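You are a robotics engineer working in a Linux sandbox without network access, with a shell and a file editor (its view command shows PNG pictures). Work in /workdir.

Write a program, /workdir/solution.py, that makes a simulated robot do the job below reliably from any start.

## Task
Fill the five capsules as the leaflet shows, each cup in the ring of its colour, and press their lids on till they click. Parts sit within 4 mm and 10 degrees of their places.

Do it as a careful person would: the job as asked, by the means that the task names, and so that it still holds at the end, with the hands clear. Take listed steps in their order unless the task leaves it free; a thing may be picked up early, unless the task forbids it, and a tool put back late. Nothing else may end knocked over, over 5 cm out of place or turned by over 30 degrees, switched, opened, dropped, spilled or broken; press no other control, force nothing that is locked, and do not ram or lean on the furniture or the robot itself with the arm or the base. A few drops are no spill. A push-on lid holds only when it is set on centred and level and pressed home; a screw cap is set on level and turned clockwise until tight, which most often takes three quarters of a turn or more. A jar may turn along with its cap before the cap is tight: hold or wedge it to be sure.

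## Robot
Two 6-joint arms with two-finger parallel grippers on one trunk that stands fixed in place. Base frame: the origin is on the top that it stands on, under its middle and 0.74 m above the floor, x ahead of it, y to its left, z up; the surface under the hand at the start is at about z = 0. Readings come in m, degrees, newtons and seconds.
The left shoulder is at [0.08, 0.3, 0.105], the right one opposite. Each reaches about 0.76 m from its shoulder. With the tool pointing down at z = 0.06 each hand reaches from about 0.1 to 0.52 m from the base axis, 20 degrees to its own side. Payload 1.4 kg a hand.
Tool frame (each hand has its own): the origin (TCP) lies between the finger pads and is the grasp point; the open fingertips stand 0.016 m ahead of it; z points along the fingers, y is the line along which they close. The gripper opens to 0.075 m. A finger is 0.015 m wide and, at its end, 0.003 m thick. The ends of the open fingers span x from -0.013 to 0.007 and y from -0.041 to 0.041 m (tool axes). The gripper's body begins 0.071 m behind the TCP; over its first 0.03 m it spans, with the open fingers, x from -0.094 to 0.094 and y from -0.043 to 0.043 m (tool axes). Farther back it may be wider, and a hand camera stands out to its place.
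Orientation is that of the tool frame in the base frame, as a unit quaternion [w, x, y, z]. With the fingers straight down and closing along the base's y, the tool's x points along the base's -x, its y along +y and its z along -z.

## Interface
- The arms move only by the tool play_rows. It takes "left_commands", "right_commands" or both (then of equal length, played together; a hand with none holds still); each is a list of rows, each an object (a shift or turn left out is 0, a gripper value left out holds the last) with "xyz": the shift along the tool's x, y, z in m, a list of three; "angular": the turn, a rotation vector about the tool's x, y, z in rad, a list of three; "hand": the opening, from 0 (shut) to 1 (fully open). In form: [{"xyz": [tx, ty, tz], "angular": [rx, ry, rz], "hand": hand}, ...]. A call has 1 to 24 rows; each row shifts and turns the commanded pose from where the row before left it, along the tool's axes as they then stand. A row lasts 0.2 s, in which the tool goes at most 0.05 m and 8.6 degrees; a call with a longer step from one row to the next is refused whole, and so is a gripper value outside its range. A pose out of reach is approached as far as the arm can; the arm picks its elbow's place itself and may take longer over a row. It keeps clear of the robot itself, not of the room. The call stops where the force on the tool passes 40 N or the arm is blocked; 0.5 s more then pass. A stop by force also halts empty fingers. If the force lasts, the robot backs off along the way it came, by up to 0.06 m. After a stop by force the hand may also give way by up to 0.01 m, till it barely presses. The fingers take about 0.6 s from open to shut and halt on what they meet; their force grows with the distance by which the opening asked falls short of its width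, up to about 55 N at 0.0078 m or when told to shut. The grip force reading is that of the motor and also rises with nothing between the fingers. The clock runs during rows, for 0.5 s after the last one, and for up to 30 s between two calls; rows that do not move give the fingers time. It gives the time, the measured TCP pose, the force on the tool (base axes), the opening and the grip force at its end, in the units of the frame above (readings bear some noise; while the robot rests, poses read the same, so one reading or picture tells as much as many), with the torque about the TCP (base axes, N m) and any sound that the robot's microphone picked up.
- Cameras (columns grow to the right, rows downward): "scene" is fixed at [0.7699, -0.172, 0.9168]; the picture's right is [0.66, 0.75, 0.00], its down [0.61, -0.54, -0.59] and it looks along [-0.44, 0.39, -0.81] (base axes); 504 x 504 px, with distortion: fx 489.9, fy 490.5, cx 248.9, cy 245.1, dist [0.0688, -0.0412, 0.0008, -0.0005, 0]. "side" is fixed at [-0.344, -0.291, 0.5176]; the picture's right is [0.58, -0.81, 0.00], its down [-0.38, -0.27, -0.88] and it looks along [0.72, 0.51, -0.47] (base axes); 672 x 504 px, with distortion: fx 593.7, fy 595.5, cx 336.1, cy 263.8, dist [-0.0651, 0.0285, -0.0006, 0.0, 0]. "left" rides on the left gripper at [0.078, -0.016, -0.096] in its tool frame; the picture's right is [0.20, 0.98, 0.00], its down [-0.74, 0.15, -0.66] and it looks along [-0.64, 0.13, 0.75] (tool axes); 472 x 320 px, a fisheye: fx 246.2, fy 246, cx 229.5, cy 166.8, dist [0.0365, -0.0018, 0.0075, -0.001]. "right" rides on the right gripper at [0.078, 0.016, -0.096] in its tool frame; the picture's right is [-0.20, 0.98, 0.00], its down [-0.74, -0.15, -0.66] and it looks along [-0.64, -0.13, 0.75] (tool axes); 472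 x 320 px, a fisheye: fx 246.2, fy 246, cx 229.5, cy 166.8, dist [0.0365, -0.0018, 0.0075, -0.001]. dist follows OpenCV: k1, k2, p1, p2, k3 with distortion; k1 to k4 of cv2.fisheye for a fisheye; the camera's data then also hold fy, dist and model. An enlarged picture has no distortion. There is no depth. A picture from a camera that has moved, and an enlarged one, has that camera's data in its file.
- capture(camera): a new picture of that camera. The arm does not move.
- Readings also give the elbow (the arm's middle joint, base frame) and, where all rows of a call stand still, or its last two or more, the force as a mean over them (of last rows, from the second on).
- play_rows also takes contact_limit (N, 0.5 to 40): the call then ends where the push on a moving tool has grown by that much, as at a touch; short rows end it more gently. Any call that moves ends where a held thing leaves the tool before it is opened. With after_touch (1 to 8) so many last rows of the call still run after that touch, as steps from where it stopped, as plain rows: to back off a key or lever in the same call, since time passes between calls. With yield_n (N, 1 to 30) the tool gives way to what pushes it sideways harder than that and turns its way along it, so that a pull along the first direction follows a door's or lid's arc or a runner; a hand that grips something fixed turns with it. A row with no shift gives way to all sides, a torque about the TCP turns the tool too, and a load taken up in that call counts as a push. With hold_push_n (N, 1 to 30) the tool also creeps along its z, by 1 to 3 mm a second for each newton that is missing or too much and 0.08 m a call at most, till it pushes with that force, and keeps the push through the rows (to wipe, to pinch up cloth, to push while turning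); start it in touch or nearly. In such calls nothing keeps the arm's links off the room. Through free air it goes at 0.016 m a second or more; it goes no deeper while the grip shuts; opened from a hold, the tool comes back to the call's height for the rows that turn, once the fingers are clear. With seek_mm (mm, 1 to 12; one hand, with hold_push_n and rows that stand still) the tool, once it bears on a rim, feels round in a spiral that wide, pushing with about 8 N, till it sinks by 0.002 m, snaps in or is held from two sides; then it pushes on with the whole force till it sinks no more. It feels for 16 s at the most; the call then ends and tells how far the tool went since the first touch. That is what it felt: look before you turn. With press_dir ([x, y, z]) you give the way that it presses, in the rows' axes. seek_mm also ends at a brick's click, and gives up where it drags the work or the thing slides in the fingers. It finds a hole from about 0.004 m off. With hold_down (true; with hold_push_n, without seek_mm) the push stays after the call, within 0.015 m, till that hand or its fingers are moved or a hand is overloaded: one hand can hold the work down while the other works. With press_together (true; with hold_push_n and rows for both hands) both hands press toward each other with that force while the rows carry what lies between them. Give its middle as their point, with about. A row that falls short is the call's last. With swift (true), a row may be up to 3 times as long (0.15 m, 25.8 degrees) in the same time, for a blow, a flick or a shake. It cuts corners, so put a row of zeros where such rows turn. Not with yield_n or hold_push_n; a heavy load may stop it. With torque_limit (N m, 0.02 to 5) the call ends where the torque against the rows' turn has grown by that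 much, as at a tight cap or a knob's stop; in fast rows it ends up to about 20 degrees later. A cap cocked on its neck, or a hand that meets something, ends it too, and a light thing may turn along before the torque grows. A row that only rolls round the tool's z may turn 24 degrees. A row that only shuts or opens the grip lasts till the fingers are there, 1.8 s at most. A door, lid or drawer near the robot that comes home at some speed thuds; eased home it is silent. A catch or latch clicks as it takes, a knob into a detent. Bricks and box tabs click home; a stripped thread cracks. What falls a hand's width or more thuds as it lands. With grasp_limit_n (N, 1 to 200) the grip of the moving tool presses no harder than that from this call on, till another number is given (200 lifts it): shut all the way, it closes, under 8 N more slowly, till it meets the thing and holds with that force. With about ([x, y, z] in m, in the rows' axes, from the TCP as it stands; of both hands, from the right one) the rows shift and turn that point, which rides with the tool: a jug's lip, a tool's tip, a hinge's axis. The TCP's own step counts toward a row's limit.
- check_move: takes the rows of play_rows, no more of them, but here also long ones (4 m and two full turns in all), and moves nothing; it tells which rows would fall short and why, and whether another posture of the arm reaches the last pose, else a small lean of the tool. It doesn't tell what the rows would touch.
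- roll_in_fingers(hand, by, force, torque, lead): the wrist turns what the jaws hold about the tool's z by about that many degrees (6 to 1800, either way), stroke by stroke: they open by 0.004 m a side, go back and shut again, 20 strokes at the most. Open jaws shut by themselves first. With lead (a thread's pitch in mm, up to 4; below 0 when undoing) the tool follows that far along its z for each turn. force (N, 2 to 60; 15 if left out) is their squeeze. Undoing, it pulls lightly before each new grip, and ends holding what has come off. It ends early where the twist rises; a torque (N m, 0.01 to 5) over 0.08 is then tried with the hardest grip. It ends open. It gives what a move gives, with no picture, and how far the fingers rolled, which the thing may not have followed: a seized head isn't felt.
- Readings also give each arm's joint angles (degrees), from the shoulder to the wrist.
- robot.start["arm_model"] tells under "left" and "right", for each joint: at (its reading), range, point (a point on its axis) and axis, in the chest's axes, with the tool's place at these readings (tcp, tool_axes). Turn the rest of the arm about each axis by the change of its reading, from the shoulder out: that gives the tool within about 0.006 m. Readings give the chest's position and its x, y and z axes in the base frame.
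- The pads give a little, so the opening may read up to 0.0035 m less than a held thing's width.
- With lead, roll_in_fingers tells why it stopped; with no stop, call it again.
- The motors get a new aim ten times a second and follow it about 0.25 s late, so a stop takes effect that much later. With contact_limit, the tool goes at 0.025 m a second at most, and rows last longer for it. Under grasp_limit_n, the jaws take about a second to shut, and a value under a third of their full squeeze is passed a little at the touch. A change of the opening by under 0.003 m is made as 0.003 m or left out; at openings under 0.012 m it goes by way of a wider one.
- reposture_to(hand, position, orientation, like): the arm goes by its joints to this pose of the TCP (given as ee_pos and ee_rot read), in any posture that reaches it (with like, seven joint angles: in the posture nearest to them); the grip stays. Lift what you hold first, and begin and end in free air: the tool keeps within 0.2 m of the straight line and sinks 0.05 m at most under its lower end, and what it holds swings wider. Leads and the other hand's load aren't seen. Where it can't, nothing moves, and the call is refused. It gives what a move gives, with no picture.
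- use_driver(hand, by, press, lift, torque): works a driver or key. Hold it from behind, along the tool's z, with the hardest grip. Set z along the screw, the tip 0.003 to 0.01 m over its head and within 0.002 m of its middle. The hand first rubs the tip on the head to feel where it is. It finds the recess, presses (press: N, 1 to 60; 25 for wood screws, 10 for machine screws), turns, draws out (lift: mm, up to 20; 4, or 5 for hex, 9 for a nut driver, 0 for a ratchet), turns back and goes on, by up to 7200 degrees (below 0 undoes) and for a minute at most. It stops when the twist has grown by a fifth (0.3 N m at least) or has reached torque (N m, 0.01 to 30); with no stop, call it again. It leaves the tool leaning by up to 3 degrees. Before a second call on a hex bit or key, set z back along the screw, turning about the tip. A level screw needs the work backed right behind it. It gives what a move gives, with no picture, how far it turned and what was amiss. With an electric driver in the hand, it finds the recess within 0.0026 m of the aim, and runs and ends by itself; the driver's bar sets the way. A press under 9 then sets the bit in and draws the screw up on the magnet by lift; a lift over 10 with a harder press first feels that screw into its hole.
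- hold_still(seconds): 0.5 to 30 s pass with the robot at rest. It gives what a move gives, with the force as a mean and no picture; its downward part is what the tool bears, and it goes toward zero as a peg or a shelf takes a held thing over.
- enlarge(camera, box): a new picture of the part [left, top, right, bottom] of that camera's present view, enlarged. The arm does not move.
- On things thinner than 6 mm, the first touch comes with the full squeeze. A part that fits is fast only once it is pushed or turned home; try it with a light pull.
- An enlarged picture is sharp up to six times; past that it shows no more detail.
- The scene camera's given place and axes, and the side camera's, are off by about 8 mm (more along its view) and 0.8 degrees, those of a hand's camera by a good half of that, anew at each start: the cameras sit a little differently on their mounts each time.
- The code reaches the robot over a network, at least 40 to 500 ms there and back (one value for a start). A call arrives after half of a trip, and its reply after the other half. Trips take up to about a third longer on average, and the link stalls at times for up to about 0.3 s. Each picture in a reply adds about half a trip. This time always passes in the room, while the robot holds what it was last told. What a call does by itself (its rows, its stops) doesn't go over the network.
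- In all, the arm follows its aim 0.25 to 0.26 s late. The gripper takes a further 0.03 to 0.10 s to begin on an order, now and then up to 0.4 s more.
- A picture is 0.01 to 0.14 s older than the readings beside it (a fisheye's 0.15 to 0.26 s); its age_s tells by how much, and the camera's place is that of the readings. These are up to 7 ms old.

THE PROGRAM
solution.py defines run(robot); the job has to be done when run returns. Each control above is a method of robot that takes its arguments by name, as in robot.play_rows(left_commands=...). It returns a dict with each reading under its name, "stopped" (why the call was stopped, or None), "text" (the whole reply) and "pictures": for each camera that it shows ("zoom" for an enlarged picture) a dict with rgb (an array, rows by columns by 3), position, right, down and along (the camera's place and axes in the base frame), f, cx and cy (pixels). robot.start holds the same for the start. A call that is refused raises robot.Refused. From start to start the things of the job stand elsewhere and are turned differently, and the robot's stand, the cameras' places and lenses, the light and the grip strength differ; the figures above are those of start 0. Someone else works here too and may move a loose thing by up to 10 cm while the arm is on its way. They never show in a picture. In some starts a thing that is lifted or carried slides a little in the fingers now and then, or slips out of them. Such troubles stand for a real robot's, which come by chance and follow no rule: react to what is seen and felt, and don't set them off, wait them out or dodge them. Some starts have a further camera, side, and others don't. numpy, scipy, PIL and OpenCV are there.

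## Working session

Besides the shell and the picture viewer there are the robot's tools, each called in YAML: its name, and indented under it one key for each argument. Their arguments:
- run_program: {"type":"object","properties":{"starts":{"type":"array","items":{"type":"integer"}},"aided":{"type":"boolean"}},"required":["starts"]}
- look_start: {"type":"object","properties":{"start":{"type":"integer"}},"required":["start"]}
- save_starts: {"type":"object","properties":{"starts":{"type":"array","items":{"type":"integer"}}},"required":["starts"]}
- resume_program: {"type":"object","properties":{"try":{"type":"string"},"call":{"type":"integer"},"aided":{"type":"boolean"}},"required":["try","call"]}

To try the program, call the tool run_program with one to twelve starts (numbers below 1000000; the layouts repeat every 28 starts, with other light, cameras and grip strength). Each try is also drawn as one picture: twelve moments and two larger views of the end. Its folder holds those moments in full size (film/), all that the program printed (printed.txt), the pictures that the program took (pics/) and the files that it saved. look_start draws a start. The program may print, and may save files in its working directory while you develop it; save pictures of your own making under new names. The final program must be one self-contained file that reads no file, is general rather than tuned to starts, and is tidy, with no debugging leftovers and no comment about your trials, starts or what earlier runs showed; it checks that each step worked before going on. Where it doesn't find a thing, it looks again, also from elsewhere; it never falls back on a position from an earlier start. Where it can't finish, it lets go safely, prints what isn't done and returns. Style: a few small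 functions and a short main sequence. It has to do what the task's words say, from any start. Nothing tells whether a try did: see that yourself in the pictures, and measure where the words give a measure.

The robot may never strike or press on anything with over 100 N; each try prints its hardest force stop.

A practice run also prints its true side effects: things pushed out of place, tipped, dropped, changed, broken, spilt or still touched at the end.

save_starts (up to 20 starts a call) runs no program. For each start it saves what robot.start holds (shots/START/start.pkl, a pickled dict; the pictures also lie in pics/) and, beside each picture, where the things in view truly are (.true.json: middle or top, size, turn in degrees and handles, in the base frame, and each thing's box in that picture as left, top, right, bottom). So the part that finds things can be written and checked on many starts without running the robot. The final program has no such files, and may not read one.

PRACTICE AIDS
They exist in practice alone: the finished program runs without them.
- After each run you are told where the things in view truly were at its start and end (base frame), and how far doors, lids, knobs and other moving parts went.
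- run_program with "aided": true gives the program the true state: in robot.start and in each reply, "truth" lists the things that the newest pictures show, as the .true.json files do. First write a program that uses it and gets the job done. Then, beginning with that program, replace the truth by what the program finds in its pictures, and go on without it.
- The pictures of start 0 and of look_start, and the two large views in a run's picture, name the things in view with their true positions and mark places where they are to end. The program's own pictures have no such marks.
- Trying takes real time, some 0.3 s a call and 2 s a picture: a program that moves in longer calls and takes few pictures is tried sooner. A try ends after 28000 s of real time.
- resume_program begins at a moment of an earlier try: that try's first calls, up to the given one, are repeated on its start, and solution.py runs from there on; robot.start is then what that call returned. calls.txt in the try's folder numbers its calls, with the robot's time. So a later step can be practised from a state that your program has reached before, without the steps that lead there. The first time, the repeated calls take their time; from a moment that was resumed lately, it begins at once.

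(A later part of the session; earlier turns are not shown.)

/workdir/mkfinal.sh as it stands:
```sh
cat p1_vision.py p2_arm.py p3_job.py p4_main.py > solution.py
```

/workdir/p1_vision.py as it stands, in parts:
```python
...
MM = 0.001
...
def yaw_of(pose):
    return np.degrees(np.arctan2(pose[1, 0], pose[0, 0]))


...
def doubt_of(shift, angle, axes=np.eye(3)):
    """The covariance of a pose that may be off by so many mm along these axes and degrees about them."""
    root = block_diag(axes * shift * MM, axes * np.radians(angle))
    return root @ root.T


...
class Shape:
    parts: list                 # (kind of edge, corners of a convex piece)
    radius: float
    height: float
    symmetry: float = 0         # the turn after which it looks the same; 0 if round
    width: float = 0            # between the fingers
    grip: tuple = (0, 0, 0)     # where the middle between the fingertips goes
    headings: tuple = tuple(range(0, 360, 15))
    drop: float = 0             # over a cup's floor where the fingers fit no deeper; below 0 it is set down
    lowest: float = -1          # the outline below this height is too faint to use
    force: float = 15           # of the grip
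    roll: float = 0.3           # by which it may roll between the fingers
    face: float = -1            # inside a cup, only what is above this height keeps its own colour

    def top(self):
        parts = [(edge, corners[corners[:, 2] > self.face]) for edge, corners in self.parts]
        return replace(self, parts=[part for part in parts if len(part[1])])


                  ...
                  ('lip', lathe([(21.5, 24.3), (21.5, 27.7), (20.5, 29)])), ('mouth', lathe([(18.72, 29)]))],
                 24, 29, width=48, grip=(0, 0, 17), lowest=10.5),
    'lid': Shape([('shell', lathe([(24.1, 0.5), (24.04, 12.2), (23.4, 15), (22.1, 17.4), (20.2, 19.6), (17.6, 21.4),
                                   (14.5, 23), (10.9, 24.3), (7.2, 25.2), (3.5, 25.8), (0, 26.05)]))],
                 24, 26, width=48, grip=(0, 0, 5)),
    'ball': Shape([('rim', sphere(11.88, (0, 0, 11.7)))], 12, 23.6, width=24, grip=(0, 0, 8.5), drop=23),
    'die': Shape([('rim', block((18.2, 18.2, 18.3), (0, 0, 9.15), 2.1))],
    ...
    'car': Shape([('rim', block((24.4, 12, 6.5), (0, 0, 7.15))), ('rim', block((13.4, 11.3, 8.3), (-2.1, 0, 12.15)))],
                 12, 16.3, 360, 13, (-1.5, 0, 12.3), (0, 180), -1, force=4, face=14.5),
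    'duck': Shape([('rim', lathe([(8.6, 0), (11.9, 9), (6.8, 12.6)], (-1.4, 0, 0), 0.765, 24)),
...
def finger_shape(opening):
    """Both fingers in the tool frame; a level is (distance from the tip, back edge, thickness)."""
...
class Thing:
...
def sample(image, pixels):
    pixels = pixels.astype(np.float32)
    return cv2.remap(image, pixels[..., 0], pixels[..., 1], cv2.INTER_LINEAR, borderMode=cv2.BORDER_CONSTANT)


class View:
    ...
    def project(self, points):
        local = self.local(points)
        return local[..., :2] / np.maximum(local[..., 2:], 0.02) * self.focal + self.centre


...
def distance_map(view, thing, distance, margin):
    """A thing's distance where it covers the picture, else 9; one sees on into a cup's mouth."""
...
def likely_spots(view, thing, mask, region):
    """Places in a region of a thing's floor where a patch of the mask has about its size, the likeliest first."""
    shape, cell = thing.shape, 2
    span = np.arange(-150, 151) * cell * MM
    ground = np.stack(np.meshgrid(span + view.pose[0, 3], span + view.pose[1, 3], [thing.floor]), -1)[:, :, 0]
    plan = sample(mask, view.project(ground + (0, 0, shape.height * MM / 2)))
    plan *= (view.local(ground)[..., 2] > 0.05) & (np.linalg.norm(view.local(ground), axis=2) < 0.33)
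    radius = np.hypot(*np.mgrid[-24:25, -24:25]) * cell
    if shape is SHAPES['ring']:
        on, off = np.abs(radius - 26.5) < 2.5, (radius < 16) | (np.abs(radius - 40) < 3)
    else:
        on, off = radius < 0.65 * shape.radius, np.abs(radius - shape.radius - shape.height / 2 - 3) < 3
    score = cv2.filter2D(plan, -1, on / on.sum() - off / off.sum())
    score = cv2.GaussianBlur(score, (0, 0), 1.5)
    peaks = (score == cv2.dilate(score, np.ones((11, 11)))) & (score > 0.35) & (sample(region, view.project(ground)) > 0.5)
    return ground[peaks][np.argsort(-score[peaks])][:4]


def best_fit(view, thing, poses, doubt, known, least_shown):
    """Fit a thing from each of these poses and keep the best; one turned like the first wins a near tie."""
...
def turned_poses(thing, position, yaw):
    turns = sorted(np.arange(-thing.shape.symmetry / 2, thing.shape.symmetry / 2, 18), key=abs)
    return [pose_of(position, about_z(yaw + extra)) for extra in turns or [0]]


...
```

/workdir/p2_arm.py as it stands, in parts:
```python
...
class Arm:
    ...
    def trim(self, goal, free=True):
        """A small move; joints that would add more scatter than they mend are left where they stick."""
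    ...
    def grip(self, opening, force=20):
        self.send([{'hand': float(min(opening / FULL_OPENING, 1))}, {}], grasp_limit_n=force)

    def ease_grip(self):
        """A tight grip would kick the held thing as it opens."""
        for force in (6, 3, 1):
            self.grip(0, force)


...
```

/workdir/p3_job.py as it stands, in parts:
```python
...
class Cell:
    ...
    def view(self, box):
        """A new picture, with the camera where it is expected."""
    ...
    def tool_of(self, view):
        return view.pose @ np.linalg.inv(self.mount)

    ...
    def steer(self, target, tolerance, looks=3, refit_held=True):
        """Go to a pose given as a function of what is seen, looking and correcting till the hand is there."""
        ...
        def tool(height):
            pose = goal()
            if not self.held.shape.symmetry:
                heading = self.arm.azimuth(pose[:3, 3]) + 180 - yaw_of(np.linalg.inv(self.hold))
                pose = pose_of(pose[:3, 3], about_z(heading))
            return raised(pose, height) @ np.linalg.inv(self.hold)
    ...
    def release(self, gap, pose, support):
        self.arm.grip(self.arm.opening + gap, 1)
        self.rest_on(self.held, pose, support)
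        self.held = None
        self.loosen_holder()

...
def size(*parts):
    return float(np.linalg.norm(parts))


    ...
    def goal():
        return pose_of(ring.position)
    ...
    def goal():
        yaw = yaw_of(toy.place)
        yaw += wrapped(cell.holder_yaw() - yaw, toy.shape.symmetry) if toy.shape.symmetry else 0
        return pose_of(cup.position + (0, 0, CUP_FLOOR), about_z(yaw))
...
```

```bash
cd /workdir && cat p3_job.py p4_main.py
```

```text
# ---------------------------------------------------------------- finding the parts

CLOSE_BOX, WIDE_BOX, FINGER_BOX = [101, 0, 361, 260], [76, 0, 396, 320], [131, 50, 331, 250]
SIDE_BOXES = [[11, 0, 271, 260], [191, 0, 451, 260]]
TRAVEL_HEIGHT = 0.13
STEP_UNITS = np.repeat([MM, np.radians(1)], 3)


def standing_doubt(shift, yaw):
    return doubt_of((shift, shift, 0.01), (0.01, 0.01, yaw))


class Cell:
    """The arm, its camera and what is known of the parts."""

    def __init__(self, robot):
        self.robot, self.arm = robot, Arm(robot)
        self.rings = {colour: Thing(f'{colour} ring', colour, SHAPES['ring'], PLATE) for colour in LEAFLET}
        self.cups = {colour: Thing(f'{colour} cup', colour, SHAPES['cup']) for colour in LEAFLET}
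        self.toys = {colour: Thing(toy, TOY_COLOURS[toy], SHAPES[toy]) for colour, toy in LEAFLET.items()}
        self.lids = [Thing('lid', 'white', SHAPES['lid']) for _ in LEAFLET]
        self.things = [*self.rings.values(), *self.cups.values(), *self.lids, *self.toys.values()]
        self.doubt = block_diag(*[FIXED] * len(self.things), doubt_of((1, 1, 15), (5, 5, 1)))   # the camera comes last
        self.lid_of, self.spots, self.faults, self.looked_from = {}, [], [], self.arm.pose
        self.held = self.hold = self.origin = self.white = self.mount = None

    def shot(self, box):
        return self.robot.enlarge(camera='left', box=box)['pictures']['zoom']

    def around_shoulder(self, azimuth, height):
        centre = self.arm.points[0] * (1, 1, 0)
        return pose_of(centre + about_z(azimuth) @ (0.3, 0, height), hand_axes(azimuth, 0))

    def calibrate(self):
        """Find the camera's colour cast, and its place on the hand by the outline of the fingers."""
        for azimuth in (30, 45, 15):
            self.arm.go(self.around_shoulder(azimuth, 0.12))
            shot = self.shot(FINGER_BOX)
            self.white = white_of(shot['rgb'])
            view = View(shot, self.white)
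            view.pose = np.linalg.inv(self.arm.read_pose()) @ view.pose
            tips = Thing('fingertips', 'dark', Shape(finger_shape(self.arm.opening).parts[::3], 0, 0), pose=np.eye(4))
            fit(view, [tips], block_diag(FIXED, doubt_of(8, 0.5)), [], (60, 60, 40, 40, 20, 20, 10, 10, 6, 4, 3, 3))
            self.mount = view.pose
            if tips.match > 0.75:
                return
        raise Trouble("the fingers can't be made out in the hand camera")

    def view(self, box):
        """A new picture, with the camera where it is expected."""
        view = View(self.shot(box), self.white)
        view.pose = self.arm.pose @ self.mount
        view.hand = self.fingers_in(view)
        if self.held:
            self.held.pose = self.tool_of(view) @ self.hold
            view.hand = np.minimum(view.hand, distance_map(view, self.held, 0, 5))
        return view

    def tool_of(self, view):
        return view.pose @ np.linalg.inv(self.mount)

    def fingers_in(self, view):
        return distance_map(view, Thing('fingers', 'dark', finger_shape(self.arm.opening), pose=self.tool_of(view)), 0, 4)

    def standing(self):
        """The things whose place is known, but for the held one and the toys that are in their cups."""
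        return [thing for thing in self.things
                if thing.pose is not None and thing is not self.held and not (thing.settled and thing.shape.drop)]

    def seen_in(self, view):
        return [thing for thing in self.standing() if in_view(view, thing)]

    def holder_yaw(self):
        left, right = self.rings['green'].pose, self.rings['blue'].pose
        return 0 if left is None or right is None else bearing(right[:3, 3] - left[:3, 3])

    def slots(self, *things):
        """The rows that things have in the covariance; None stands for the camera."""
        return np.concatenate([6 * [*self.things, None].index(thing) + np.arange(6) for thing in things])

    def loosen(self, doubt, *things):
        self.doubt[np.ix_(self.slots(*things), self.slots(*things))] += doubt

    def note(self, thing, doubt, support=None):
        """A thing has a new place: it shares the errors of its support, and has some of its own."""
        for side in (self.doubt, self.doubt.T):
            side[self.slots(thing)] = side[self.slots(support)] if support else 0
        self.loosen(doubt, thing)

    def loosen_holder(self):
        """The holder may have slid, with all that is in it."""
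        group = [thing for thing in self.standing() if thing.settled]
        offsets = [thing.position - group[0].position for thing in group]
        ways = np.vstack([[(1, 0, -y), (0, 1, x), (0, 0, 0), (0, 0, 0), (0, 0, 0), (0, 0, 1)] for x, y, _ in offsets])
        ways = ways * (1.5 * MM, 1.5 * MM, np.radians(0.7))
        self.loosen(ways @ ways.T, *group)

    def look(self, box=CLOSE_BOX, refit_held=True):
        """Take a picture and bring the hand's pose and those of the parts in view up to date."""
        view = self.view(box)
        moved = difference(self.arm.pose, self.looked_from)
        stray = 0.15 + 0.25 * np.sqrt(size(*moved[:3]) / MM + 3 * np.degrees(size(*moved[3:])))
        self.loosen(doubt_of(stray * np.array([1, 1, 0.6]), stray / 4), None)
        for thing in self.seen_in(view):
            self.loosen(FIXED if thing.shape is SHAPES['ring'] and thing.settled else standing_doubt(0.1, 2), thing)
        registered = self.register(view, (2 + 3 * stray) * MM) or self.register(view, 0.04, True)
        if self.search_doubtful(view):
            registered |= self.register(view, 2 * MM)
        if registered:
            self.arm.learn(self.tool_of(view))
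        self.looked_from = self.arm.pose
        if self.held:
            self.held.pose = self.tool_of(view) @ self.hold
            if not self.grips(self.held):
                raise Trouble(f'the {self.held.name} has slipped out')
            if refit_held:
                self.follow_held(view)
        return view

    def register(self, view, reach, astray=False):
        """Fit the camera and the known things to a picture together, and keep that if it fits well."""
        things, seen = self.standing(), self.seen_in(view)
        if len(seen) < 1 + astray:
            return False
        block = np.ix_(*[self.slots(*things, None)] * 2)
        before, doubt = [(item, item.pose) for item in [view] + things], self.doubt[block]
        doubt[-6:, -6:] += astray * doubt_of(15, 2)
        shift = -best_shift(view, seen, Scenery(view, seen), reach)
        doubt = fit(view, things, doubt, seen, (16, 12, 8, 6, 4, 3, 3), shift)
        agreeing = [thing for thing in seen if thing.match > 0.4 and thing.shown > 0.2]
        if len(agreeing) > astray and sum(t.shown for t in agreeing) > 0.45 * sum(t.shown for t in seen):
            self.doubt[block] = (doubt + doubt.T) / 2
            return True
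        for item, pose in before:
            item.pose = pose
        return False

    def search_doubtful(self, view):
        """Search the picture for the things that are missing or don't fit it well; tells whether any was found."""
        doubtful = {thing: (thing.pose, thing.cover) for thing in self.seen_in(view)
                    if not thing.settled and thing.shown > 0.6 and thing.match < 0.45}
        for thing in doubtful:
            thing.pose = None
        found, board = False, board_in(view)
        for thing in self.things:
            if thing.pose is None and not thing.settled:
                search(view, thing, self.seen_in(view), board, self.holder_yaw())
                if thing.pose is not None:
                    self.note(thing, standing_doubt(10, 20))
                    found = True
                elif thing in doubtful and doubtful[thing][1] > 0.6:
                    thing.pose, thing.match = doubtful[thing][0], 0
                    self.loosen(standing_doubt(2, 10), thing)
            if thing.pose is not None and thing.floor == BOARD and self.under_holder(thing.position):
                thing.pose = None
        return found

    def under_holder(self, position):
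        return any(size(*(ring.position - position)[:2]) < 0.05 for ring in self.rings.values() if ring.pose is not None)

    def follow_held(self, view):
        """Refit the held thing, which may have slid down or swivelled; a picture tells little of its distance."""
        thing, tool, view.hand = self.held, self.tool_of(view), self.fingers_in(view)
        behind = [other for other in self.seen_in(view) if distance_to(view, other) > distance_to(view, thing)]
        lever = np.eye(6)
        lever[:3, 3:] = np.cross(thing.pose[:3, :3] @ thing.shape.grip * MM + (0, 0, 2 * MM), np.eye(3)).T
        for shift, angle, needed in (((0.1, 0.5, 1), (0.7, 0.3), 0.45), ((1, 1, 5), (15, 1), 0.6)):
            doubt = doubt_of(shift, (thing.shape.roll, *angle), about_z(yaw_of(tool)))
            fit(view, [thing], block_diag(lever @ doubt @ lever.T, FIXED), behind, (14, 10, 6, 4, 3, 3))
            if thing.match > needed:
                self.hold = np.linalg.inv(tool) @ thing.pose
                return
            thing.pose = tool @ self.hold

    def find_board(self):
        """Points along the middle of the board, from a sweep of wide pictures."""
        ground = np.stack(np.meshgrid(np.arange(-0.1, 0.8, 0.005), np.arange(-0.45, 0.9, 0.005), [BOARD]), -1)[:, :, 0]
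        wood = np.zeros(ground.shape[:2], bool)
        for azimuth in (10, -30, -70):
            self.arm.go(self.around_shoulder(azimuth, 0.16))
            view = self.view(WIDE_BOX)
            wood |= (sample(view.masks['wood'], view.project(ground)) > 0.5) & (view.local(ground)[..., 2] > 0.05)
        count, labels, stats, _ = cv2.connectedComponentsWithStats(np.uint8(wood))
        if count < 2:
            raise Trouble("the board isn't in sight")
        points = ground[labels == 1 + stats[1:, cv2.CC_STAT_AREA].argmax()]
        middle = points.mean(0)
        axis = np.linalg.svd(points - middle, full_matrices=False)[2][0]
        first, last = np.percentile((points - middle) @ axis, [8, 92])
        spots = [middle + axis * along for along in np.linspace(first, last, int((last - first) / 0.11) + 2)]
        self.spots = sorted(spots, key=self.arm.azimuth)

    def look_at(self, spot, outward=0, boxes=(WIDE_BOX,)):
        shoulder, heading = self.arm.points[0] * (1, 1, 0), self.arm.azimuth(spot)
        radius = np.clip(np.linalg.norm((spot - shoulder)[:2]) + outward, 0.22, 0.51)
        position = shoulder + about_z(heading) @ (radius, 0, TRAVEL_HEIGHT)
        self.arm.go(self.arm.within_reach(pose_of(position, hand_axes(heading, 5))))
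        for box in boxes:
            self.look(box)

    def measure_backlash(self):
        """Come to one pose from both sides and see how the hand's true place differs."""
        arm = self.arm
        joints, loose = arm.joints(), [0, 3, 4, 5]
        for side in (1, -1):
            arm.follow([joints + np.radians(side * offset) for offset in (1, 2, 2, 1, 0.4, 0)])
            self.look()
        scale = np.array([1, 1, 1, 0.3, 0.3, 0.3])
        jacobian, gap = arm.forward(joints)[1] * scale[:, None], (arm.errors[-2] - arm.errors[-1]) * scale
        arm.backlash[loose] = np.clip(np.linalg.lstsq(jacobian[:, loose], gap)[0], 0, np.radians(0.8))

    def survey(self):
        """Find the holder, which sets the frame for all else, then the loose parts."""
        self.find_board()
        self.look_at(self.spots[len(self.spots) // 2], -0.02)
        for ring in self.rings.values():
            self.locate(ring)
        middle = np.mean([ring.position for ring in self.rings.values()], axis=0)
        for outward in (-0.03, 0):
            self.look_at(middle, outward, [CLOSE_BOX])
        self.measure_backlash()
        for ring in self.rings.values():
            ring.settled = True
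        self.find_board()
        nearest = int(np.argmin([size(*spot - middle) for spot in self.spots]))
        for spot in self.spots[nearest::-1] + self.spots[nearest:]:
            self.look_at(spot, -0.015)

    def locate(self, thing):
        """Look along the board, beginning near by, and then beside it, till the thing's place is known."""
        for outward, boxes in ((-0.015, [WIDE_BOX]), (-0.06, SIDE_BOXES), (0.04, SIDE_BOXES)):
            here = self.arm.pose[:3, 3]
            for spot in sorted(self.spots, key=lambda spot: np.linalg.norm(spot - here)):
                if thing.pose is not None:
                    return
                self.look_at(spot, outward, boxes)
        if thing.pose is None:
            raise Trouble(f"the {thing.name} can't be found")

    def inspect(self, thing, goal):
        """Look at a cup or lid that was let go; returns the step from its goal to it, in mm and degrees."""
        view = self.look()
        thing.pose = goal
        best_fit(view, thing, [goal], doubt_of((2, 2, 1), (6, 6, 1)), self.seen_in(view), 0.2)
        if thing.match < 0.4:
            self.lose(thing)
        return difference(thing.place, goal) / STEP_UNITS

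    def inspect_toy(self, toy, cup, goal):
        """The same for a toy, which has to show in the mouth of its cup."""
        azimuth = self.arm.azimuth(cup.position)
        above = pose_of(cup.position + about_z(azimuth) @ [0.035, 0, 0.09], hand_axes(azimuth, 0))
        self.arm.go(self.arm.within_reach(above))
        view = self.look()
        mouth = cv2.fillConvexPoly(np.zeros_like(view.hand), np.int32(silhouettes(view, cup)[-1][2]), 1)
        if (mouth * view.masks[toy.colour] * (view.hand > 1)).sum() < 0.03 * mouth.sum():
            self.lose(toy)
        top, known = replace(toy, shape=toy.shape.top(), pose=toy.place), self.seen_in(view)
        position = top.position + best_shift(view, [top], Scenery(view, known), 0.009)
        best_fit(view, top, turned_poses(top, position, yaw_of(goal)), doubt_of((3, 3, 0.3), (0.3, 0.3, 15)), known, 0.3)
        return difference(top.pose, goal) / STEP_UNITS if top.match > 0.3 else np.full(6, np.inf)

    def lose(self, thing):
        thing.pose, thing.floor, thing.settled = None, BOARD, False

    # ------------------------------------------------------------ handling

    def clearance(self, tool, opening, apart_from):
        """The least gap between the fingers or the camera at this pose and the things that stand around."""
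        side = opening / MM / 2
        fingers = [(x, y * (side + thick), 16 - up) for y in (-1, 1)
                   for up, back, thick in ((0, -5, 3), (12, -15, 5), (24, -25, 7)) for x in (7, back / 2, back)]
        points = placed(tool, np.array(fingers + [(94, y, -80) for y in (-40, -16, 10)]) * MM)
        gaps = [np.maximum(np.linalg.norm((points - thing.position)[:, :2], axis=1) - thing.shape.radius * MM,
                           points[:, 2] - thing.position[2] - thing.shape.height * MM).min()
                for thing in self.standing() if thing is not apart_from]
        return min(gaps + [1])

    def plan_grasp(self, thing, goal):
        """The tool's pose in the thing's frame: within reach at both ends, clear of neighbours, facing outward."""
        shape, options = thing.shape, []
        for heading in shape.headings:
            for tilt in range(12 if shape.radius > 20 else 20, 44, 3):
                axes = hand_axes(heading, tilt)
                grasp = pose_of((shape.grip - axes @ (0.8, 0, 16)) * MM, axes)
                off = abs(wrapped(yaw_of(thing.place) + heading - self.arm.azimuth(thing.position)))
                gap = self.clearance(thing.place @ grasp, open_width(thing), thing)
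                options += [(off / 8 + tilt + 4 * max(0, 7 - gap / MM), grasp)] if gap > -2 * MM else []
        for _, grasp in sorted(options, key=lambda option: option[0]):
            ends = [thing.place @ grasp] + ([goal @ grasp] if shape.symmetry else [])
            if all(self.arm.reaches(raised(end, up)) for end in ends for up in (0.025, 0)):
                return grasp
        raise Trouble(f"the {thing.name} can't be reached")

    def travel(self, target, height=TRAVEL_HEIGHT):
        """Up, across and to above a pose."""
        self.arm.anchor()
        here = self.arm.pose
        stops = [here] if np.linalg.norm(difference(target, here)[:2]) > 0.02 and here[2, 3] < height - 0.015 else []
        self.arm.go(*[self.arm.within_reach(raised(pose, height - pose[2, 3])) for pose in stops + [target]])

    def steer(self, target, tolerance, looks=3, refit_held=True):
        """Go to a pose given as a function of what is seen, looking and correcting till the hand is there."""
        for _ in range(looks):
            aim = target()
            self.arm.settle(aim, tolerance)
            self.look(refit_held=refit_held)
            if distance(target(), aim) > 12 * MM:
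                raise Trouble('a part has moved')
            if distance(target(), self.arm.pose) < 1.3 * tolerance:
                break

    def pick(self, thing, goal):
        if self.held is thing:
            return
        self.locate(thing)
        self.arm.grip(open_width(thing))
        self.travel(thing.place @ self.plan_grasp(thing, goal()))
        view = self.look()
        if thing.shape.symmetry and thing.shown > 0.6:
            poses = turned_poses(thing, thing.position, self.holder_yaw())
            best_fit(view, thing, poses, standing_doubt(3, 20), self.seen_in(view), 0.5)
            self.loosen(standing_doubt(0.3, 5), thing)
        grasp = self.plan_grasp(thing, goal())
        if np.linalg.norm(weighed(thing.place, difference(thing.place @ grasp, self.arm.pose))[[0, 1, 5]]) > 20 * MM:
            self.travel(thing.place @ grasp)
            self.look()
        above = (thing.shape.height - thing.shape.grip[2] + 8) * MM
        self.steer(lambda: raised(thing.place @ grasp, above), 2 * MM)
        if thing.shown > 0.6 and thing.match < 0.25:
            raise Trouble(f"the {thing.name} can't be made out")
        self.steer(lambda: thing.place @ grasp, (0.7 if thing.shape.drop else 1.2) * MM, 4)
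        self.arm.grip(0, thing.shape.force)
        if not self.grips(thing):
            raise Trouble(f"the fingers didn't get hold of the {thing.name}")
        self.take(thing)

    def take(self, thing):
        """The fingers have shut on a thing, which squares and centres it; see how they hold it before it is lifted."""
        heading = yaw_of(self.arm.pose)
        turned = wrapped(heading - yaw_of(thing.place), 360 / len(thing.shape.headings))
        thing.pose = expected = pose_of(thing.position, about_z(yaw_of(thing.place) + turned))
        self.loosen(doubt_of((0.5, 1.5, 0.01), (0.01, 0.01, 1), about_z(heading)), thing)
        self.look()
        if thing.pose is None or distance(thing.pose, expected) > 4 * MM:
            thing.pose = expected
        self.held, self.hold, self.origin = thing, np.linalg.inv(self.arm.pose) @ thing.pose, thing.pose

    def grips(self, thing):
        return -8 < self.arm.opening / MM - thing.shape.width < 3

    def carry(self, goal, above, tolerance):
        """Bring the held thing to stand over its goal; returns the function that gives the tool's pose there."""
        def tool(height):
            pose = goal()
            if not self.held.shape.symmetry:
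                heading = self.arm.azimuth(pose[:3, 3]) + 180 - yaw_of(np.linalg.inv(self.hold))
                pose = pose_of(pose[:3, 3], about_z(heading))
            return raised(pose, height) @ np.linalg.inv(self.hold)
        self.travel(tool(0))
        self.look()
        self.steer(lambda: tool(above), tolerance, 4)
        return tool

    def release(self, gap, pose, support):
        self.arm.grip(self.arm.opening + gap, 1)
        self.rest_on(self.held, pose, support)
        self.held = None
        self.loosen_holder()

    def rest_on(self, thing, pose, support):
        thing.floor, thing.pose = pose[2, 3], pose
        self.note(thing, standing_doubt(0.4, 5), support)

    def rise(self, height, pace=0.012):
        self.arm.go(self.arm.within_reach(raised(self.arm.pose, height)), pace=pace)

    def recover(self):
        """After a trouble: see whether the fingers still hold something, and get clear of the parts."""
        if self.held and not self.grips(self.held):
            self.lose(self.held)
            self.held = None
        if not self.held:
            self.arm.grip(min(self.arm.opening + 0.008, FULL_OPENING))
        self.travel(self.arm.pose)
        self.look()

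    def put_back(self):
        """Set the held thing down where it was taken."""
        pose = self.origin @ np.linalg.inv(self.hold)
        self.travel(pose)
        self.steer(lambda: raised(pose, 0.015), 2 * MM)
        self.arm.go(raised(pose, 0.001), pace=0.004, free=False)
        self.arm.ease_grip()
        self.release(0.009, self.origin, None)
        self.rise(0.035)

    def clear_off(self):
        """End with empty fingers, high over the parts."""
        for _ in range(3):
            with suppress(Trouble):
                self.recover()
                if self.held:
                    self.put_back()
                return


def open_width(thing):
    return (thing.shape.width + 11) * MM


def size(*parts):
    return float(np.linalg.norm(parts))


# ---------------------------------------------------------------- the leaflet's steps

def set_cup(cell, colour):
    cup, ring, arm = cell.cups[colour], cell.rings[colour], cell.arm

    def goal():
        return pose_of(ring.position)
    cell.pick(cup, goal)
    tool = cell.carry(goal, 0.012, 1 * MM)
    arm.go(tool(0.003), pace=0.004, free=False)
    arm.press(tool(0), ring.position, [0, 1, 1, 1])
    arm.anchor()
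    arm.ease_grip()
    cell.release(0.009, goal(), ring)
    cell.rise(0.035)
    x, y, z, roll, pitch, _ = cell.inspect(cup, goal())
    if size(x, y) > 3 or z > 3 or size(roll, pitch) > 7:
        raise Trouble(f"the {cup.name} isn't down in its ring")
    cell.rest_on(cup, goal(), ring)
    cup.settled = True


def put_toy(cell, colour):
    toy, cup, arm = cell.toys[colour], cell.cups[colour], cell.arm

    def goal():
        yaw = yaw_of(toy.place)
        yaw += wrapped(cell.holder_yaw() - yaw, toy.shape.symmetry) if toy.shape.symmetry else 0
        return pose_of(cup.position + (0, 0, CUP_FLOOR), about_z(yaw))
    cell.pick(toy, goal)
    tool = cell.carry(goal, 0.03, 1 * MM)
    hover = max(toy.shape.drop, 4) * MM
    arm.go(tool(hover), pace=0.004, free=False)
    cell.look(refit_held=False)
    if distance(tool(hover), arm.pose) > 1.1 * MM:
        cell.steer(lambda: tool(hover), 0.8 * MM, 2, refit_held=False)
    place = goal()
    arm.trim(tool(toy.shape.drop * MM), free=False)
    arm.ease_grip()
    cell.release(0.0032, place, cup)
    toy.settled = True
    cell.rise(0.010, 0.004)
    for change in (-0.004, 0.004):   # frees the cup, should it hang on the opened fingers
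        arm.grip(arm.opening + change, 1)
    cell.rise(0.025)
    x, y, _, _, _, turned = cell.inspect_toy(toy, cup, place)
    if size(x, y) > 4 or abs(turned) > 10 and toy.shape.symmetry:
        cell.faults.append(f"the {toy.name} is in its cup, but doesn't sit in the middle or is turned")


def set_lid(cell, lid, cup):
    """The lid is let go just over the lip and centres itself; guided down, it would jolt the cup and the toy."""
    def goal():
        return pose_of(cup.position + (0, 0, LID_SEAT))
    cell.pick(lid, goal)
    tool = cell.carry(goal, 0.010, 1.5 * MM)
    cell.arm.ease_grip()
    cell.steer(lambda: tool(0.0065), 0.6 * MM, 4)
    cell.release(0.009, goal(), cup)
    cell.rise(0.035)
    check_lid(cell, lid, cup)


def check_lid(cell, lid, cup):
    seat, lid.settled = pose_of(cup.position + (0, 0, LID_SEAT)), False
    x, y, _, roll, pitch, _ = cell.inspect(lid, seat)
    if size(x, y) > 2.5 or size(roll, pitch) > 6:
        raise Trouble(f"the lid doesn't sit level on the {cup.name}")
    cell.rest_on(lid, seat, cup)
    lid.settled = True


def press_lid(cell, lid, cup):
    arm, top = cell.arm, lid.position + (0, 0, lid.shape.height * MM)
    axes = arm.within_reach(pose_of(top + (0, 0, 0.025), hand_axes(arm.azimuth(top), 3)))[:3, :3]

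    def on_top(height):
        return pose_of(top + (0, 0, height) - axes @ (0.003, 0, 0.016), axes)
    arm.grip(0)
    cell.steer(lambda: on_top(0.008), 1.2 * MM)
    arm.go(on_top(0.002), pace=0.004, free=False)
    for force in (8, 14, 18, 21, 25, 29, 34):
        arm.press(on_top(0), top, np.linspace(0 if force == 8 else force - 3, force, 3).tolist() + [force] * 2)
        if arm.clicked and force > 15:
            break
    arm.press(on_top(0), top, np.linspace(force, 0, 6))
    arm.anchor()
    cell.rise(0.03)
    if not arm.clicked:
        check_lid(cell, lid, cup)
        raise Trouble(f"the lid didn't click on the {cup.name}")
    arm.clicked = False


def close_capsule(cell, colour):
    cup = cell.cups[colour]
    if colour not in cell.lid_of:
        spare = [lid for lid in cell.lids if lid not in cell.lid_of.values()]
        cell.lid_of[colour] = max(spare, key=lambda lid: 0 if lid.pose is None else size(*lid.position - cup.position))
    lid = cell.lid_of[colour]
    if not lid.settled:
        set_lid(cell, lid, cup)
    press_lid(cell, lid, cup)


def attempt(cell, step, colour):
    """Try a step up to three times; tells whether it worked."""
    for retry in (False, True, True):
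        try:
            if retry:
                cell.recover()
            step(cell, colour)
            return True
        except Trouble as trouble:
            print(f'{step.__name__}, {colour}: {trouble}')
    cell.clear_off()
    return False


def fill_capsules(cell, to_do):
    """Work through the steps, from the farthest ring to the nearest; to_do keeps each capsule's open steps."""
    colours = sorted(to_do, key=lambda colour: -size(*cell.rings[colour].position - cell.arm.points[0]))
    for step in STEPS:
        for colour in 2 * colours:
            if to_do[colour][:1] == [step] and attempt(cell, step, colour):
                to_do[colour].pop(0)


STEPS = {set_cup: 'the cup is not in its ring', put_toy: 'the toy is not in', close_capsule: 'the lid is not pressed on'}


def run(robot):
    cell, to_do = Cell(robot), {colour: list(STEPS) for colour in LEAFLET}
    try:
        park_right_arm(robot)
        cell.calibrate()
        cell.survey()
        fill_capsules(cell, to_do)
    except Trouble as trouble:
        print(f'Stopped: {trouble}')
    with suppress(Trouble):
        cell.travel(cell.around_shoulder(30, TRAVEL_HEIGHT))
    cell.faults += [f'{colour} capsule: {STEPS[step]}' for colour, steps in to_do.items() for step in steps]
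    print('Not done: ' + '; '.join(cell.faults) if cell.faults else 'All five capsules are filled and closed.')
```

```bash
cd /workdir && cp main_job.py main.py && cp p1_vision.py old/p1_g.py && cp p3_job.py old/p3_g.py && cat dev.py main_job.py | head -150; awk 'length>120{print FILENAME": "FNR": "length}' p1_vision.py p2_arm.py p3_job.py p4_main.py; cat p4_main.py | head -5
```

```text
# ================= dev harness
import pickle, os, time, builtins
def print(*a,**k):
    if LOGTO:
        with open(LOGTO,'a') as o: builtins.print(*a,file=o,**k)
    else: builtins.print(*a,**k)
LOGTO=None
def DEBUG(*a): print('  ',*a)
np.set_printoptions(precision=1,suppress=True,linewidth=200)
U=np.array([1e3]*3+[57.3]*3)
class Spy:
    def __init__(s,robot): s.__dict__.update(r=robot,n=0,last=None)
    def __getattr__(s,k):
        f=getattr(s.r,k)
        if k in('start','Refused'): return f
        def g(**a):
            s.n+=1;r=f(**a)
            with open('log.pkl','ab') as o: pickle.dump((s.n,k,a,{q:x for q,x in r.items() if q!='pictures'}),o)
            if k=='enlarge': s.zoom=r['pictures']['zoom']
            if r.get('truth'): s.truth=r['truth']
            if k not in('enlarge','capture'):
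                s.last=r
                extra=[l for l in r['text'].split('\n') if not l.startswith(('left_','right_','chest','time','left joints','right joints'))]
                if r['stopped'] or any(w in r['text'].lower() for w in('sound','click','thud','heard')): print('  [%d] TEXT'%s.n,extra)
            return r
        return g
_look=Cell.look
def look(s,*a,**k):
    t0=time.process_time();goal=s.arm.goal;pre=s.arm.pose;was={t:t.pose is not None for t in s.things}
    st=state(s);v=_look(s,*a,**k);n=s.robot.n
    pickle.dump((st,{k:x for k,x in s.arm.reading.items() if k!='pictures'},s.robot.zoom),open('look%03d.pkl'%n,'wb'))
    inv=s.seen_in(v)
    print(' [%d] look %.1fs miss'%(n,time.process_time()-t0),difference(goal,s.arm.pose)*U,'jump',difference(s.arm.pose,pre)*U,
      ('hold %s m%.2f'%(np.r_[s.hold[:3,3]*1e3,(s.held.pose[:2,2])*57.3],s.held.match) if s.held else ''),
      ' '.join(('+' if t.pose is not None else '-')+t.name for t in s.things if was[t]!=(t.pose is not None)),
      ' '.join('%s?%.2f'%(t.name,t.match) for t in inv if t.match<.45 and t.shown>.4))
    cv2.imwrite('L%03d.jpg'%n,overlay(v,s.standing()+([s.held] if s.held else []))[...,::-1])
    return v
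Cell.look=look
_grip=Arm.grip
def grip(s,o,*a):
    _grip(s,o,*a);print(' [%d] grip %.1f -> %.1f mm, %.1f N'%(s.robot.n,o*1e3,s.opening*1e3,s.reading['left_grip_force']))
Arm.grip=grip
def state(cell):
    return pickle.dumps(dict(cell={k:v for k,v in cell.__dict__.items() if k not in('robot','arm','things','rings','cups','toys','lids','held','lid_of')},lid_of={c:cell.things.index(l) for c,l in cell.lid_of.items()},arm={k:v for k,v in cell.arm.__dict__.items() if k not in('reading','robot')},
      things=[{k:v for k,v in t.__dict__.items() if k!='shape'} for t in cell.things],held=cell.things.index(cell.held) if cell.held else None))
def save(cell,tag):
    open('state%03d.pkl'%cell.robot.n,'wb').write(state(cell))
    print('== %s: call %d, t=%.0f'%(tag,cell.robot.n,cell.arm.reading['time']))
def build(st):
    d=pickle.loads(st)
    class R: start=pickle.load(open('/workdir/shots/1/start.pkl','rb'))
    cell=Cell(R);cell.__dict__.update(d['cell']);cell.arm.__dict__.update(d['arm'])
    for t,e in zip(cell.things,d['things']): t.__dict__.update(e)
    cell.lid_of={c:cell.things[i] for c,i in d.get('lid_of',{}).items()}
    cell.held=None if d['held'] is None else cell.things[d['held']]
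    return cell
def restore(robot,run,n):
    cell=build(open('/workdir/runs/%s/state%03d.pkl'%(run,n),'rb').read())
    cell.robot=cell.arm.robot=Spy(robot);cell.robot.n=n
    cell.arm.reading=cell.robot.hold_still(seconds=0.5)
    if cell.arm.lag.ndim>1: cell.arm.lag=Arm.STICTION.copy();cell.arm.sag=np.zeros(6);cell.arm.anchor()
    return cell
def dump(cell):
    if cell.rings['green'].pose is None: return
    R=about_z(cell.holder_yaw());o=cell.rings['pink'].position-R@[0,.032,0]
    print('MAP yaw %.1f'%cell.holder_yaw(),'; '.join('%s %s'%(t.name,'?' if t.pose is None else str(((t.position-o)@R)[:2]*1e3)+(' %.0f'%wrapped(yaw_of(t.pose)-cell.holder_yaw()) if t.shape.symmetry else '')) for t in cell.things))

_trim=Arm.trim
def trim(s,goal,*a,**k):
    b=difference(goal,s.pose)*U;_trim(s,goal,*a,**k)
    if VERBOSE: print('      trim',b[:3],'->',difference(goal,s.pose)*U)
Arm.trim=trim
VERBOSE=False

def true(cell,name):
    t=cell.robot.capture(camera='scene')['truth'];t=t['things'] if isinstance(t,dict) else t
    t=[x for x in t if name in x['name']]
    if not t:
        t=cell.robot.capture(camera='left')['truth'];t=t['things'] if isinstance(t,dict) else t;t=[x for x in t if name in x['name']]
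    return np.array([*np.array(t[0]['centre'])*1e3,t[0]['yaw'],t[0]['tilt']]) if t else np.full(5,np.nan)

def truth(cell,names=None,tag=''):
    r=cell.robot.capture(camera='scene');t=r.get('truth')
    if not t: return
    t=t['things'] if isinstance(t,dict) else t
    old=getattr(cell.robot,'_t',None) if False else TRUE.get('t')
    key=lambda x:(x['name'],tuple(x['centre']),round(x.get('yaw',0)),x.get('tilt'))
    seen=TRUE.setdefault('seen',set());new=[x for x in t if key(x) not in seen];first=not seen;seen.update(map(key,t))
    if not first: print('   TRUE',tag,'; '.join('%s %s y%.0f t%s'%(x['name'].replace(' capsule',''),np.array(x['centre'])*1e3,x.get('yaw',0),x.get('tilt')) for x in new))
TRUE={}
_inspect=Cell.inspect
def inspect(s,t,goal):
    r=_inspect(s,t,goal);print('   inspect',t.name,r,'m%.2f s%.2f'%(t.match,t.shown));return r
Cell.inspect=inspect
_inspect_toy=Cell.inspect_toy
def inspect_toy(s,t,c,goal):
    r=_inspect_toy(s,t,c,goal);print('   inspect',t.name,r,'m%.2f s%.2f'%(1,1));return r
Cell.inspect_toy=inspect_toy
_recover=Cell.recover
def recover(s):
    print('TROUBLE call',s.robot.n,'held',s.held and s.held.name,'tool',s.arm.pose[:3,3]*1e3,'opening',s.arm.opening)
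    save(s,'trouble');_recover(s);truth(s,tag='after trouble')
Cell.recover=recover
def verdict(cell):
    t=cell.robot.capture(camera='scene').get('truth')
    if not t: return
    t=t['things'] if isinstance(t,dict) else t
    print('END',' '.join('%s%s'%(x['name'].replace(' capsule','').replace(' ','_'),(np.array(x['centre'])*1e3).astype(int).tolist()) for x in t if 'lid' in x['name']).replace(', ',','))
_release=Cell.release
def release(s,gap,pose,support):
    t=s.held;est=difference(t.pose,pose)*U
    T=getattr(s.robot,'truth',None) if 'truth' in s.robot.__dict__ else None
    if T:
        T=T['things'] if isinstance(T,dict) else T
        T=[x for x in T if t.name.split()[-1] in x['name'] and t.name.split()[0] in x['name']]
        T=sorted(T,key=lambda x:-x['centre'][2])[:1]
    print('   release',t.name,'est',est,'true',['%s y%.0f t%s'%(np.array(x['centre'])*1e3,x.get('yaw',0),x.get('tilt')) for x in T or []])
    _release(s,gap,pose,support)
Cell.release=release
_run=run;_attempt=attempt;_survey=Cell.survey
def attempt(cell,step,c):
    ok=_attempt(cell,step,c);truth(cell);save(cell,'%s %s %s'%(step.__name__,c,ok));return ok
def survey(cell):
    global CELL;CELL=cell
    truth(cell);_survey(cell);dump(cell);save(cell,'survey');print(np.degrees(cell.arm.backlash).round(2).tolist())
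Cell.survey=survey
def run(robot):
    global LOGTO;LOGTO='log.txt'
    _run(Spy(robot));truth(CELL);verdict(CELL);builtins.print('faults',CELL.faults)
p1_vision.py: 446: 123
p3_job.py: 65: 122
p3_job.py: 161: 121
p3_job.py: 262: 121
p4_main.py: 3: 121


STEPS = {set_cup: 'the cup is not in its ring', put_toy: 'the toy is not in', close_capsule: 'the lid is not pressed on'}
```

```bash
cd /workdir && python - <<'EOF'
import re
def sub(f,a,b):
    s=open(f).read(); assert s.count(a)==1,(f,a,s.count(a)); open(f,'w').write(s.replace(a,b))
f='p1_vision.py'
sub(f,"    force: float = 15           # of the grip\n","    force: float = 4            # of the grip; light, as a hard one kicks a small thing when it opens\n")
sub(f,"24, 29, width=48, grip=(0, 0, 17), lowest=10.5),","24, 29, width=48, grip=(0, 0, 17), lowest=10.5, force=15),")
sub(f,"24, 26, width=48, grip=(0, 0, 5)),","24, 26, width=48, grip=(0, 0, 5), force=15),")
sub(f,"(0, 180), -1, force=4, face=14.5),","(0, 180), -1, face=14.5),")
sub(f,"""    peaks = (score == cv2.dilate(score, np.ones((11, 11)))) & (score > 0.35) & (sample(region, view.project(ground)) > 0.5)
""","""    peaks = (score == cv2.dilate(score, np.ones((11, 11)))) & (score > 0.35)
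    peaks &= sample(region, view.project(ground)) > 0.5
""")
f='p3_job.py'
sub(f,"""        return distance_map(view, Thing('fingers', 'dark', finger_shape(self.arm.opening), pose=self.tool_of(view)), 0, 4)
""","""        fingers = Thing('fingers', 'dark', finger_shape(self.arm.opening), pose=self.tool_of(view))
        return distance_map(view, fingers, 0, 4)
""")
sub(f,"""        return any(size(*(ring.position - position)[:2]) < 0.05 for ring in self.rings.values() if ring.pose is not None)
""","""        rings = [ring for ring in self.rings.values() if ring.pose is not None]
        return any(size(*(ring.position - position)[:2]) < 0.05 for ring in rings)
""")
sub(f,"""        best_fit(view, top, turned_poses(top, position, yaw_of(goal)), doubt_of((3, 3, 0.3), (0.3, 0.3, 15)), known, 0.3)
""","""        poses = turned_poses(top, position, yaw_of(goal))
        best_fit(view, top, poses, doubt_of((3, 3, 0.3), (0.3, 0.3, 15)), known, 0.3)
""")
sub(f,"""        cell.steer(lambda: tool(hover), 0.8 * MM, 2, refit_held=False)
    place = goal()
    arm.trim(tool(toy.shape.drop * MM), free=False)
    arm.ease_grip()
""","""        cell.steer(lambda: tool(hover), 0.8 * MM, refit_held=False)
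    place = goal()
    if toy.shape.drop < 0:
        arm.trim(tool(toy.shape.drop * MM), free=False)
    arm.ease_grip()
""")
f='p4_main.py'
sub(f,"""STEPS = {set_cup: 'the cup is not in its ring', put_toy: 'the toy is not in', close_capsule: 'the lid is not pressed on'}
""","""STEPS = {set_cup: 'the cup is not in its ring', put_toy: 'the toy is not in',
         close_capsule: 'the lid is not pressed on'}
""")
EOF
awk 'length>120{print FILENAME": "FNR": "length}' p1_vision.py p2_arm.py p3_job.py p4_main.py; grep -n "force" p1_vision.py p3_job.py; sed -n 1,60p old/../main.py; grep -n "^E\|'E'\|'F'\|'B'" solution.py | head; tail -45 solution.py
```

```text
p1_vision.py:119:    force: float = 4            # of the grip; light, as a hard one kicks a small thing when it opens
p1_vision.py:133:                 24, 29, width=48, grip=(0, 0, 17), lowest=10.5, force=15),
p1_vision.py:136:                 24, 26, width=48, grip=(0, 0, 5), force=15),
p3_job.py:338:        self.arm.grip(0, thing.shape.force)
p3_job.py:503:    for force in (8, 14, 18, 21, 25, 29, 34):
p3_job.py:504:        arm.press(on_top(0), top, np.linspace(0 if force == 8 else force - 3, force, 3).tolist() + [force] * 2)
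p3_job.py:505:        if arm.clicked and force > 15:
p3_job.py:507:    arm.press(on_top(0), top, np.linspace(force, 0, 6))
_run=run;_attempt=attempt;_survey=Cell.survey
def attempt(cell,step,c):
    ok=_attempt(cell,step,c);truth(cell);save(cell,'%s %s %s'%(step.__name__,c,ok));return ok
def survey(cell):
    global CELL;CELL=cell
    truth(cell);_survey(cell);dump(cell);save(cell,'survey');print(np.degrees(cell.arm.backlash).round(2).tolist())
Cell.survey=survey
def run(robot):
    global LOGTO;LOGTO='log.txt'
    _run(Spy(robot));truth(CELL);verdict(CELL);builtins.print('faults',CELL.faults)
357:EDGE_WEIGHT = 0.2       # of one point of an outline, per square pixel
1440:        arm.grip(0,{'B':2,'F':4}.get(v,15));o0=arm.opening
1443:        if v=='F': arm.grip(0,1)
1446:        if v=='E': arm.grip(o1+.0006,1);o2=arm.opening;m=tb()
1450:        print(v,'op %.1f %.1f %.1f f%.1f'%(o0*1e3,o1*1e3,o3*1e3,f1),'d',d,'tilt',p[1],q[1],'yaw',p[2],q[2],('E %.1f z%.0f'%(o2*1e3,m[0][2]*1e3) if v=='E' else ''))
    t=cell.robot.capture(camera='scene').get('truth')
    if not t: return
    t=t['things'] if isinstance(t,dict) else t
    print('END',' '.join('%s%s'%(x['name'].replace(' capsule','').replace(' ','_'),(np.array(x['centre'])*1e3).astype(int).tolist()) for x in t if 'lid' in x['name']).replace(', ',','))
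_release=Cell.release
def release(s,gap,pose,support):
    t=s.held;est=difference(t.pose,pose)*U
    T=getattr(s.robot,'truth',None) if 'truth' in s.robot.__dict__ else None
    if T:
        T=T['things'] if isinstance(T,dict) else T
        T=[x for x in T if t.name.split()[-1] in x['name'] and t.name.split()[0] in x['name']]
        T=sorted(T,key=lambda x:-x['centre'][2])[:1]
    print('   release',t.name,'est',est,'true',['%s y%.0f t%s'%(np.array(x['centre'])*1e3,x.get('yaw',0),x.get('tilt')) for x in T or []])
    _release(s,gap,pose,support)
Cell.release=release

def run(robot):
    global LOGTO;LOGTO='log.txt'
    cell=restore(robot,'040_start52',358);arm=cell.arm;R=cell.robot;ball=cell.toys['yellow'];cup=cell.cups['yellow']
    def tb():
        x=next(x for x in R.truth if 'ball' in x['name']);return np.array(x['centre']),x['tilt'],x['yaw']
    cell.pick(ball,lambda:pose_of(cup.position+(0,0,CUP_FLOOR),about_z(yaw_of(ball.place))))
    home=arm.pose.copy();b0=tb()[0];ax=about_z(yaw_of(home))
    Arm.grip=_grip
    arm.ease_grip();arm.grip(.035,1)
    out={}
    for k in range(120):
        v='ABCDEF'[k%6]
        b=tb()[0]
        if abs(b[2]-b0[2])>.003 or np.linalg.norm(b-b0)>.03: builtins.print('lost',b);break
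        t=nudged(home,np.r_[(b-b0)[:2],0,0,0,0]);arm.go(t,pace=.01)
        if distance(t,arm.pose)>1.5*MM: arm.trim(t)
        arm.grip(0,{'B':2,'F':4}.get(v,15));o0=arm.opening
        arm.go(raised(home,.023),pace=.015)
        if v in 'ACDE': arm.ease_grip()
        if v=='F': arm.grip(0,1)
        if v=='D': R.hold_still(seconds=1)
        o1=arm.opening;f1=arm.reading['left_grip_force'];p=tb()
        if v=='E': arm.grip(o1+.0006,1);o2=arm.opening;m=tb()
        arm.grip(arm.opening+(.011 if v=='C' else .0032),1);o3=arm.opening;q=tb()
        arm.grip(.035,1)
        d=(q[0]-p[0])@ax*1e3
        print(v,'op %.1f %.1f %.1f f%.1f'%(o0*1e3,o1*1e3,o3*1e3,f1),'d',d,'tilt',p[1],q[1],'yaw',p[2],q[2],('E %.1f z%.0f'%(o2*1e3,m[0][2]*1e3) if v=='E' else ''))
        out.setdefault(v,[]).append(round(float(np.hypot(*d[:2])),1))
    for v in out: builtins.print(v,sorted(out[v]))
```

```bash
cd /workdir && python - <<'EOF'
def sub(f,a,b):
    s=open(f).read(); assert s.count(a)==1,(f,a,s.count(a)); open(f,'w').write(s.replace(a,b))
f='p1_vision.py'
sub(f,"    force: float = 4            # of the grip; light, as a hard one kicks a small thing when it opens\n","    force: float = 15           # of the grip\n")
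sub(f,"lowest=10.5, force=15),","lowest=10.5),")
sub(f,"grip=(0, 0, 5), force=15),","grip=(0, 0, 5)),")
sub(f,"(0, 180), -1, face=14.5),","(0, 180), -1, force=4, face=14.5),")
sub(f,"width=24, grip=(0, 0, 8.5), drop=23),","width=24, grip=(0, 0, 8.5), drop=23, force=4),")
f='p3_job.py'
sub(f,"""    arm.ease_grip()
    cell.release(0.0032, place, cup)
""","""    arm.ease_grip()
    if not toy.shape.symmetry:      # a ball rolls off at the least push, so the fingers only slacken at first
        arm.grip(arm.opening + 0.0006, 1)
    cell.release(0.0032, place, cup)
""")
sub(f,"    for change in (-0.004, 0.004):   # frees","    for change in (-0.004, 0.004):  # frees")
EOF
awk 'length>120{print FILENAME": "FNR": "length}' p1_vision.py p2_arm.py p3_job.py p4_main.py; diff old/p1_g.py p1_vision.py; diff old/p3_g.py p3_job.py; sh mkfinal.sh; python -m pyflakes solution.py 2>&1 | head; python -c "import solution"; grep -n "DEBUG\|open(" solution.py
```

```text
137c137
<     'ball': Shape([('rim', sphere(11.88, (0, 0, 11.7)))], 12, 23.6, width=24, grip=(0, 0, 8.5), drop=23),
---
>     'ball': Shape([('rim', sphere(11.88, (0, 0, 11.7)))], 12, 23.6, width=24, grip=(0, 0, 8.5), drop=23, force=4),
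446c446,447
<     peaks = (score == cv2.dilate(score, np.ones((11, 11)))) & (score > 0.35) & (sample(region, view.project(ground)) > 0.5)
---
>     peaks = (score == cv2.dilate(score, np.ones((11, 11)))) & (score > 0.35)
>     peaks &= sample(region, view.project(ground)) > 0.5
65c65,66
<         return distance_map(view, Thing('fingers', 'dark', finger_shape(self.arm.opening), pose=self.tool_of(view)), 0, 4)
---
>         fingers = Thing('fingers', 'dark', finger_shape(self.arm.opening), pose=self.tool_of(view))
>         return distance_map(view, fingers, 0, 4)
161c162,163
<         return any(size(*(ring.position - position)[:2]) < 0.05 for ring in self.rings.values() if ring.pose is not None)
---
>         rings = [ring for ring in self.rings.values() if ring.pose is not None]
>         return any(size(*(ring.position - position)[:2]) < 0.05 for ring in rings)
262c264,265
<         best_fit(view, top, turned_poses(top, position, yaw_of(goal)), doubt_of((3, 3, 0.3), (0.3, 0.3, 15)), known, 0.3)
---
>         poses = turned_poses(top, position, yaw_of(goal))
>         best_fit(view, top, poses, doubt_of((3, 3, 0.3), (0.3, 0.3, 15)), known, 0.3)
453c456
<         cell.steer(lambda: tool(hover), 0.8 * MM, 2, refit_held=False)
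---
>         cell.steer(lambda: tool(hover), 0.8 * MM, refit_held=False)
455c458,459
<     arm.trim(tool(toy.shape.drop * MM), free=False)
---
>     if toy.shape.drop < 0:
>         arm.trim(tool(toy.shape.drop * MM), free=False)
456a461,462
>     if not toy.shape.symmetry:      # a ball rolls off at the least push, so the fingers only slacken at first
>         arm.grip(arm.opening + 0.0006, 1)
460c466
<     for change in (-0.004, 0.004):   # frees the cup, should it hang on the opened fingers
---
>     for change in (-0.004, 0.004):  # frees the cup, should it hang on the opened fingers
python3.13: No module named pyflakes
```

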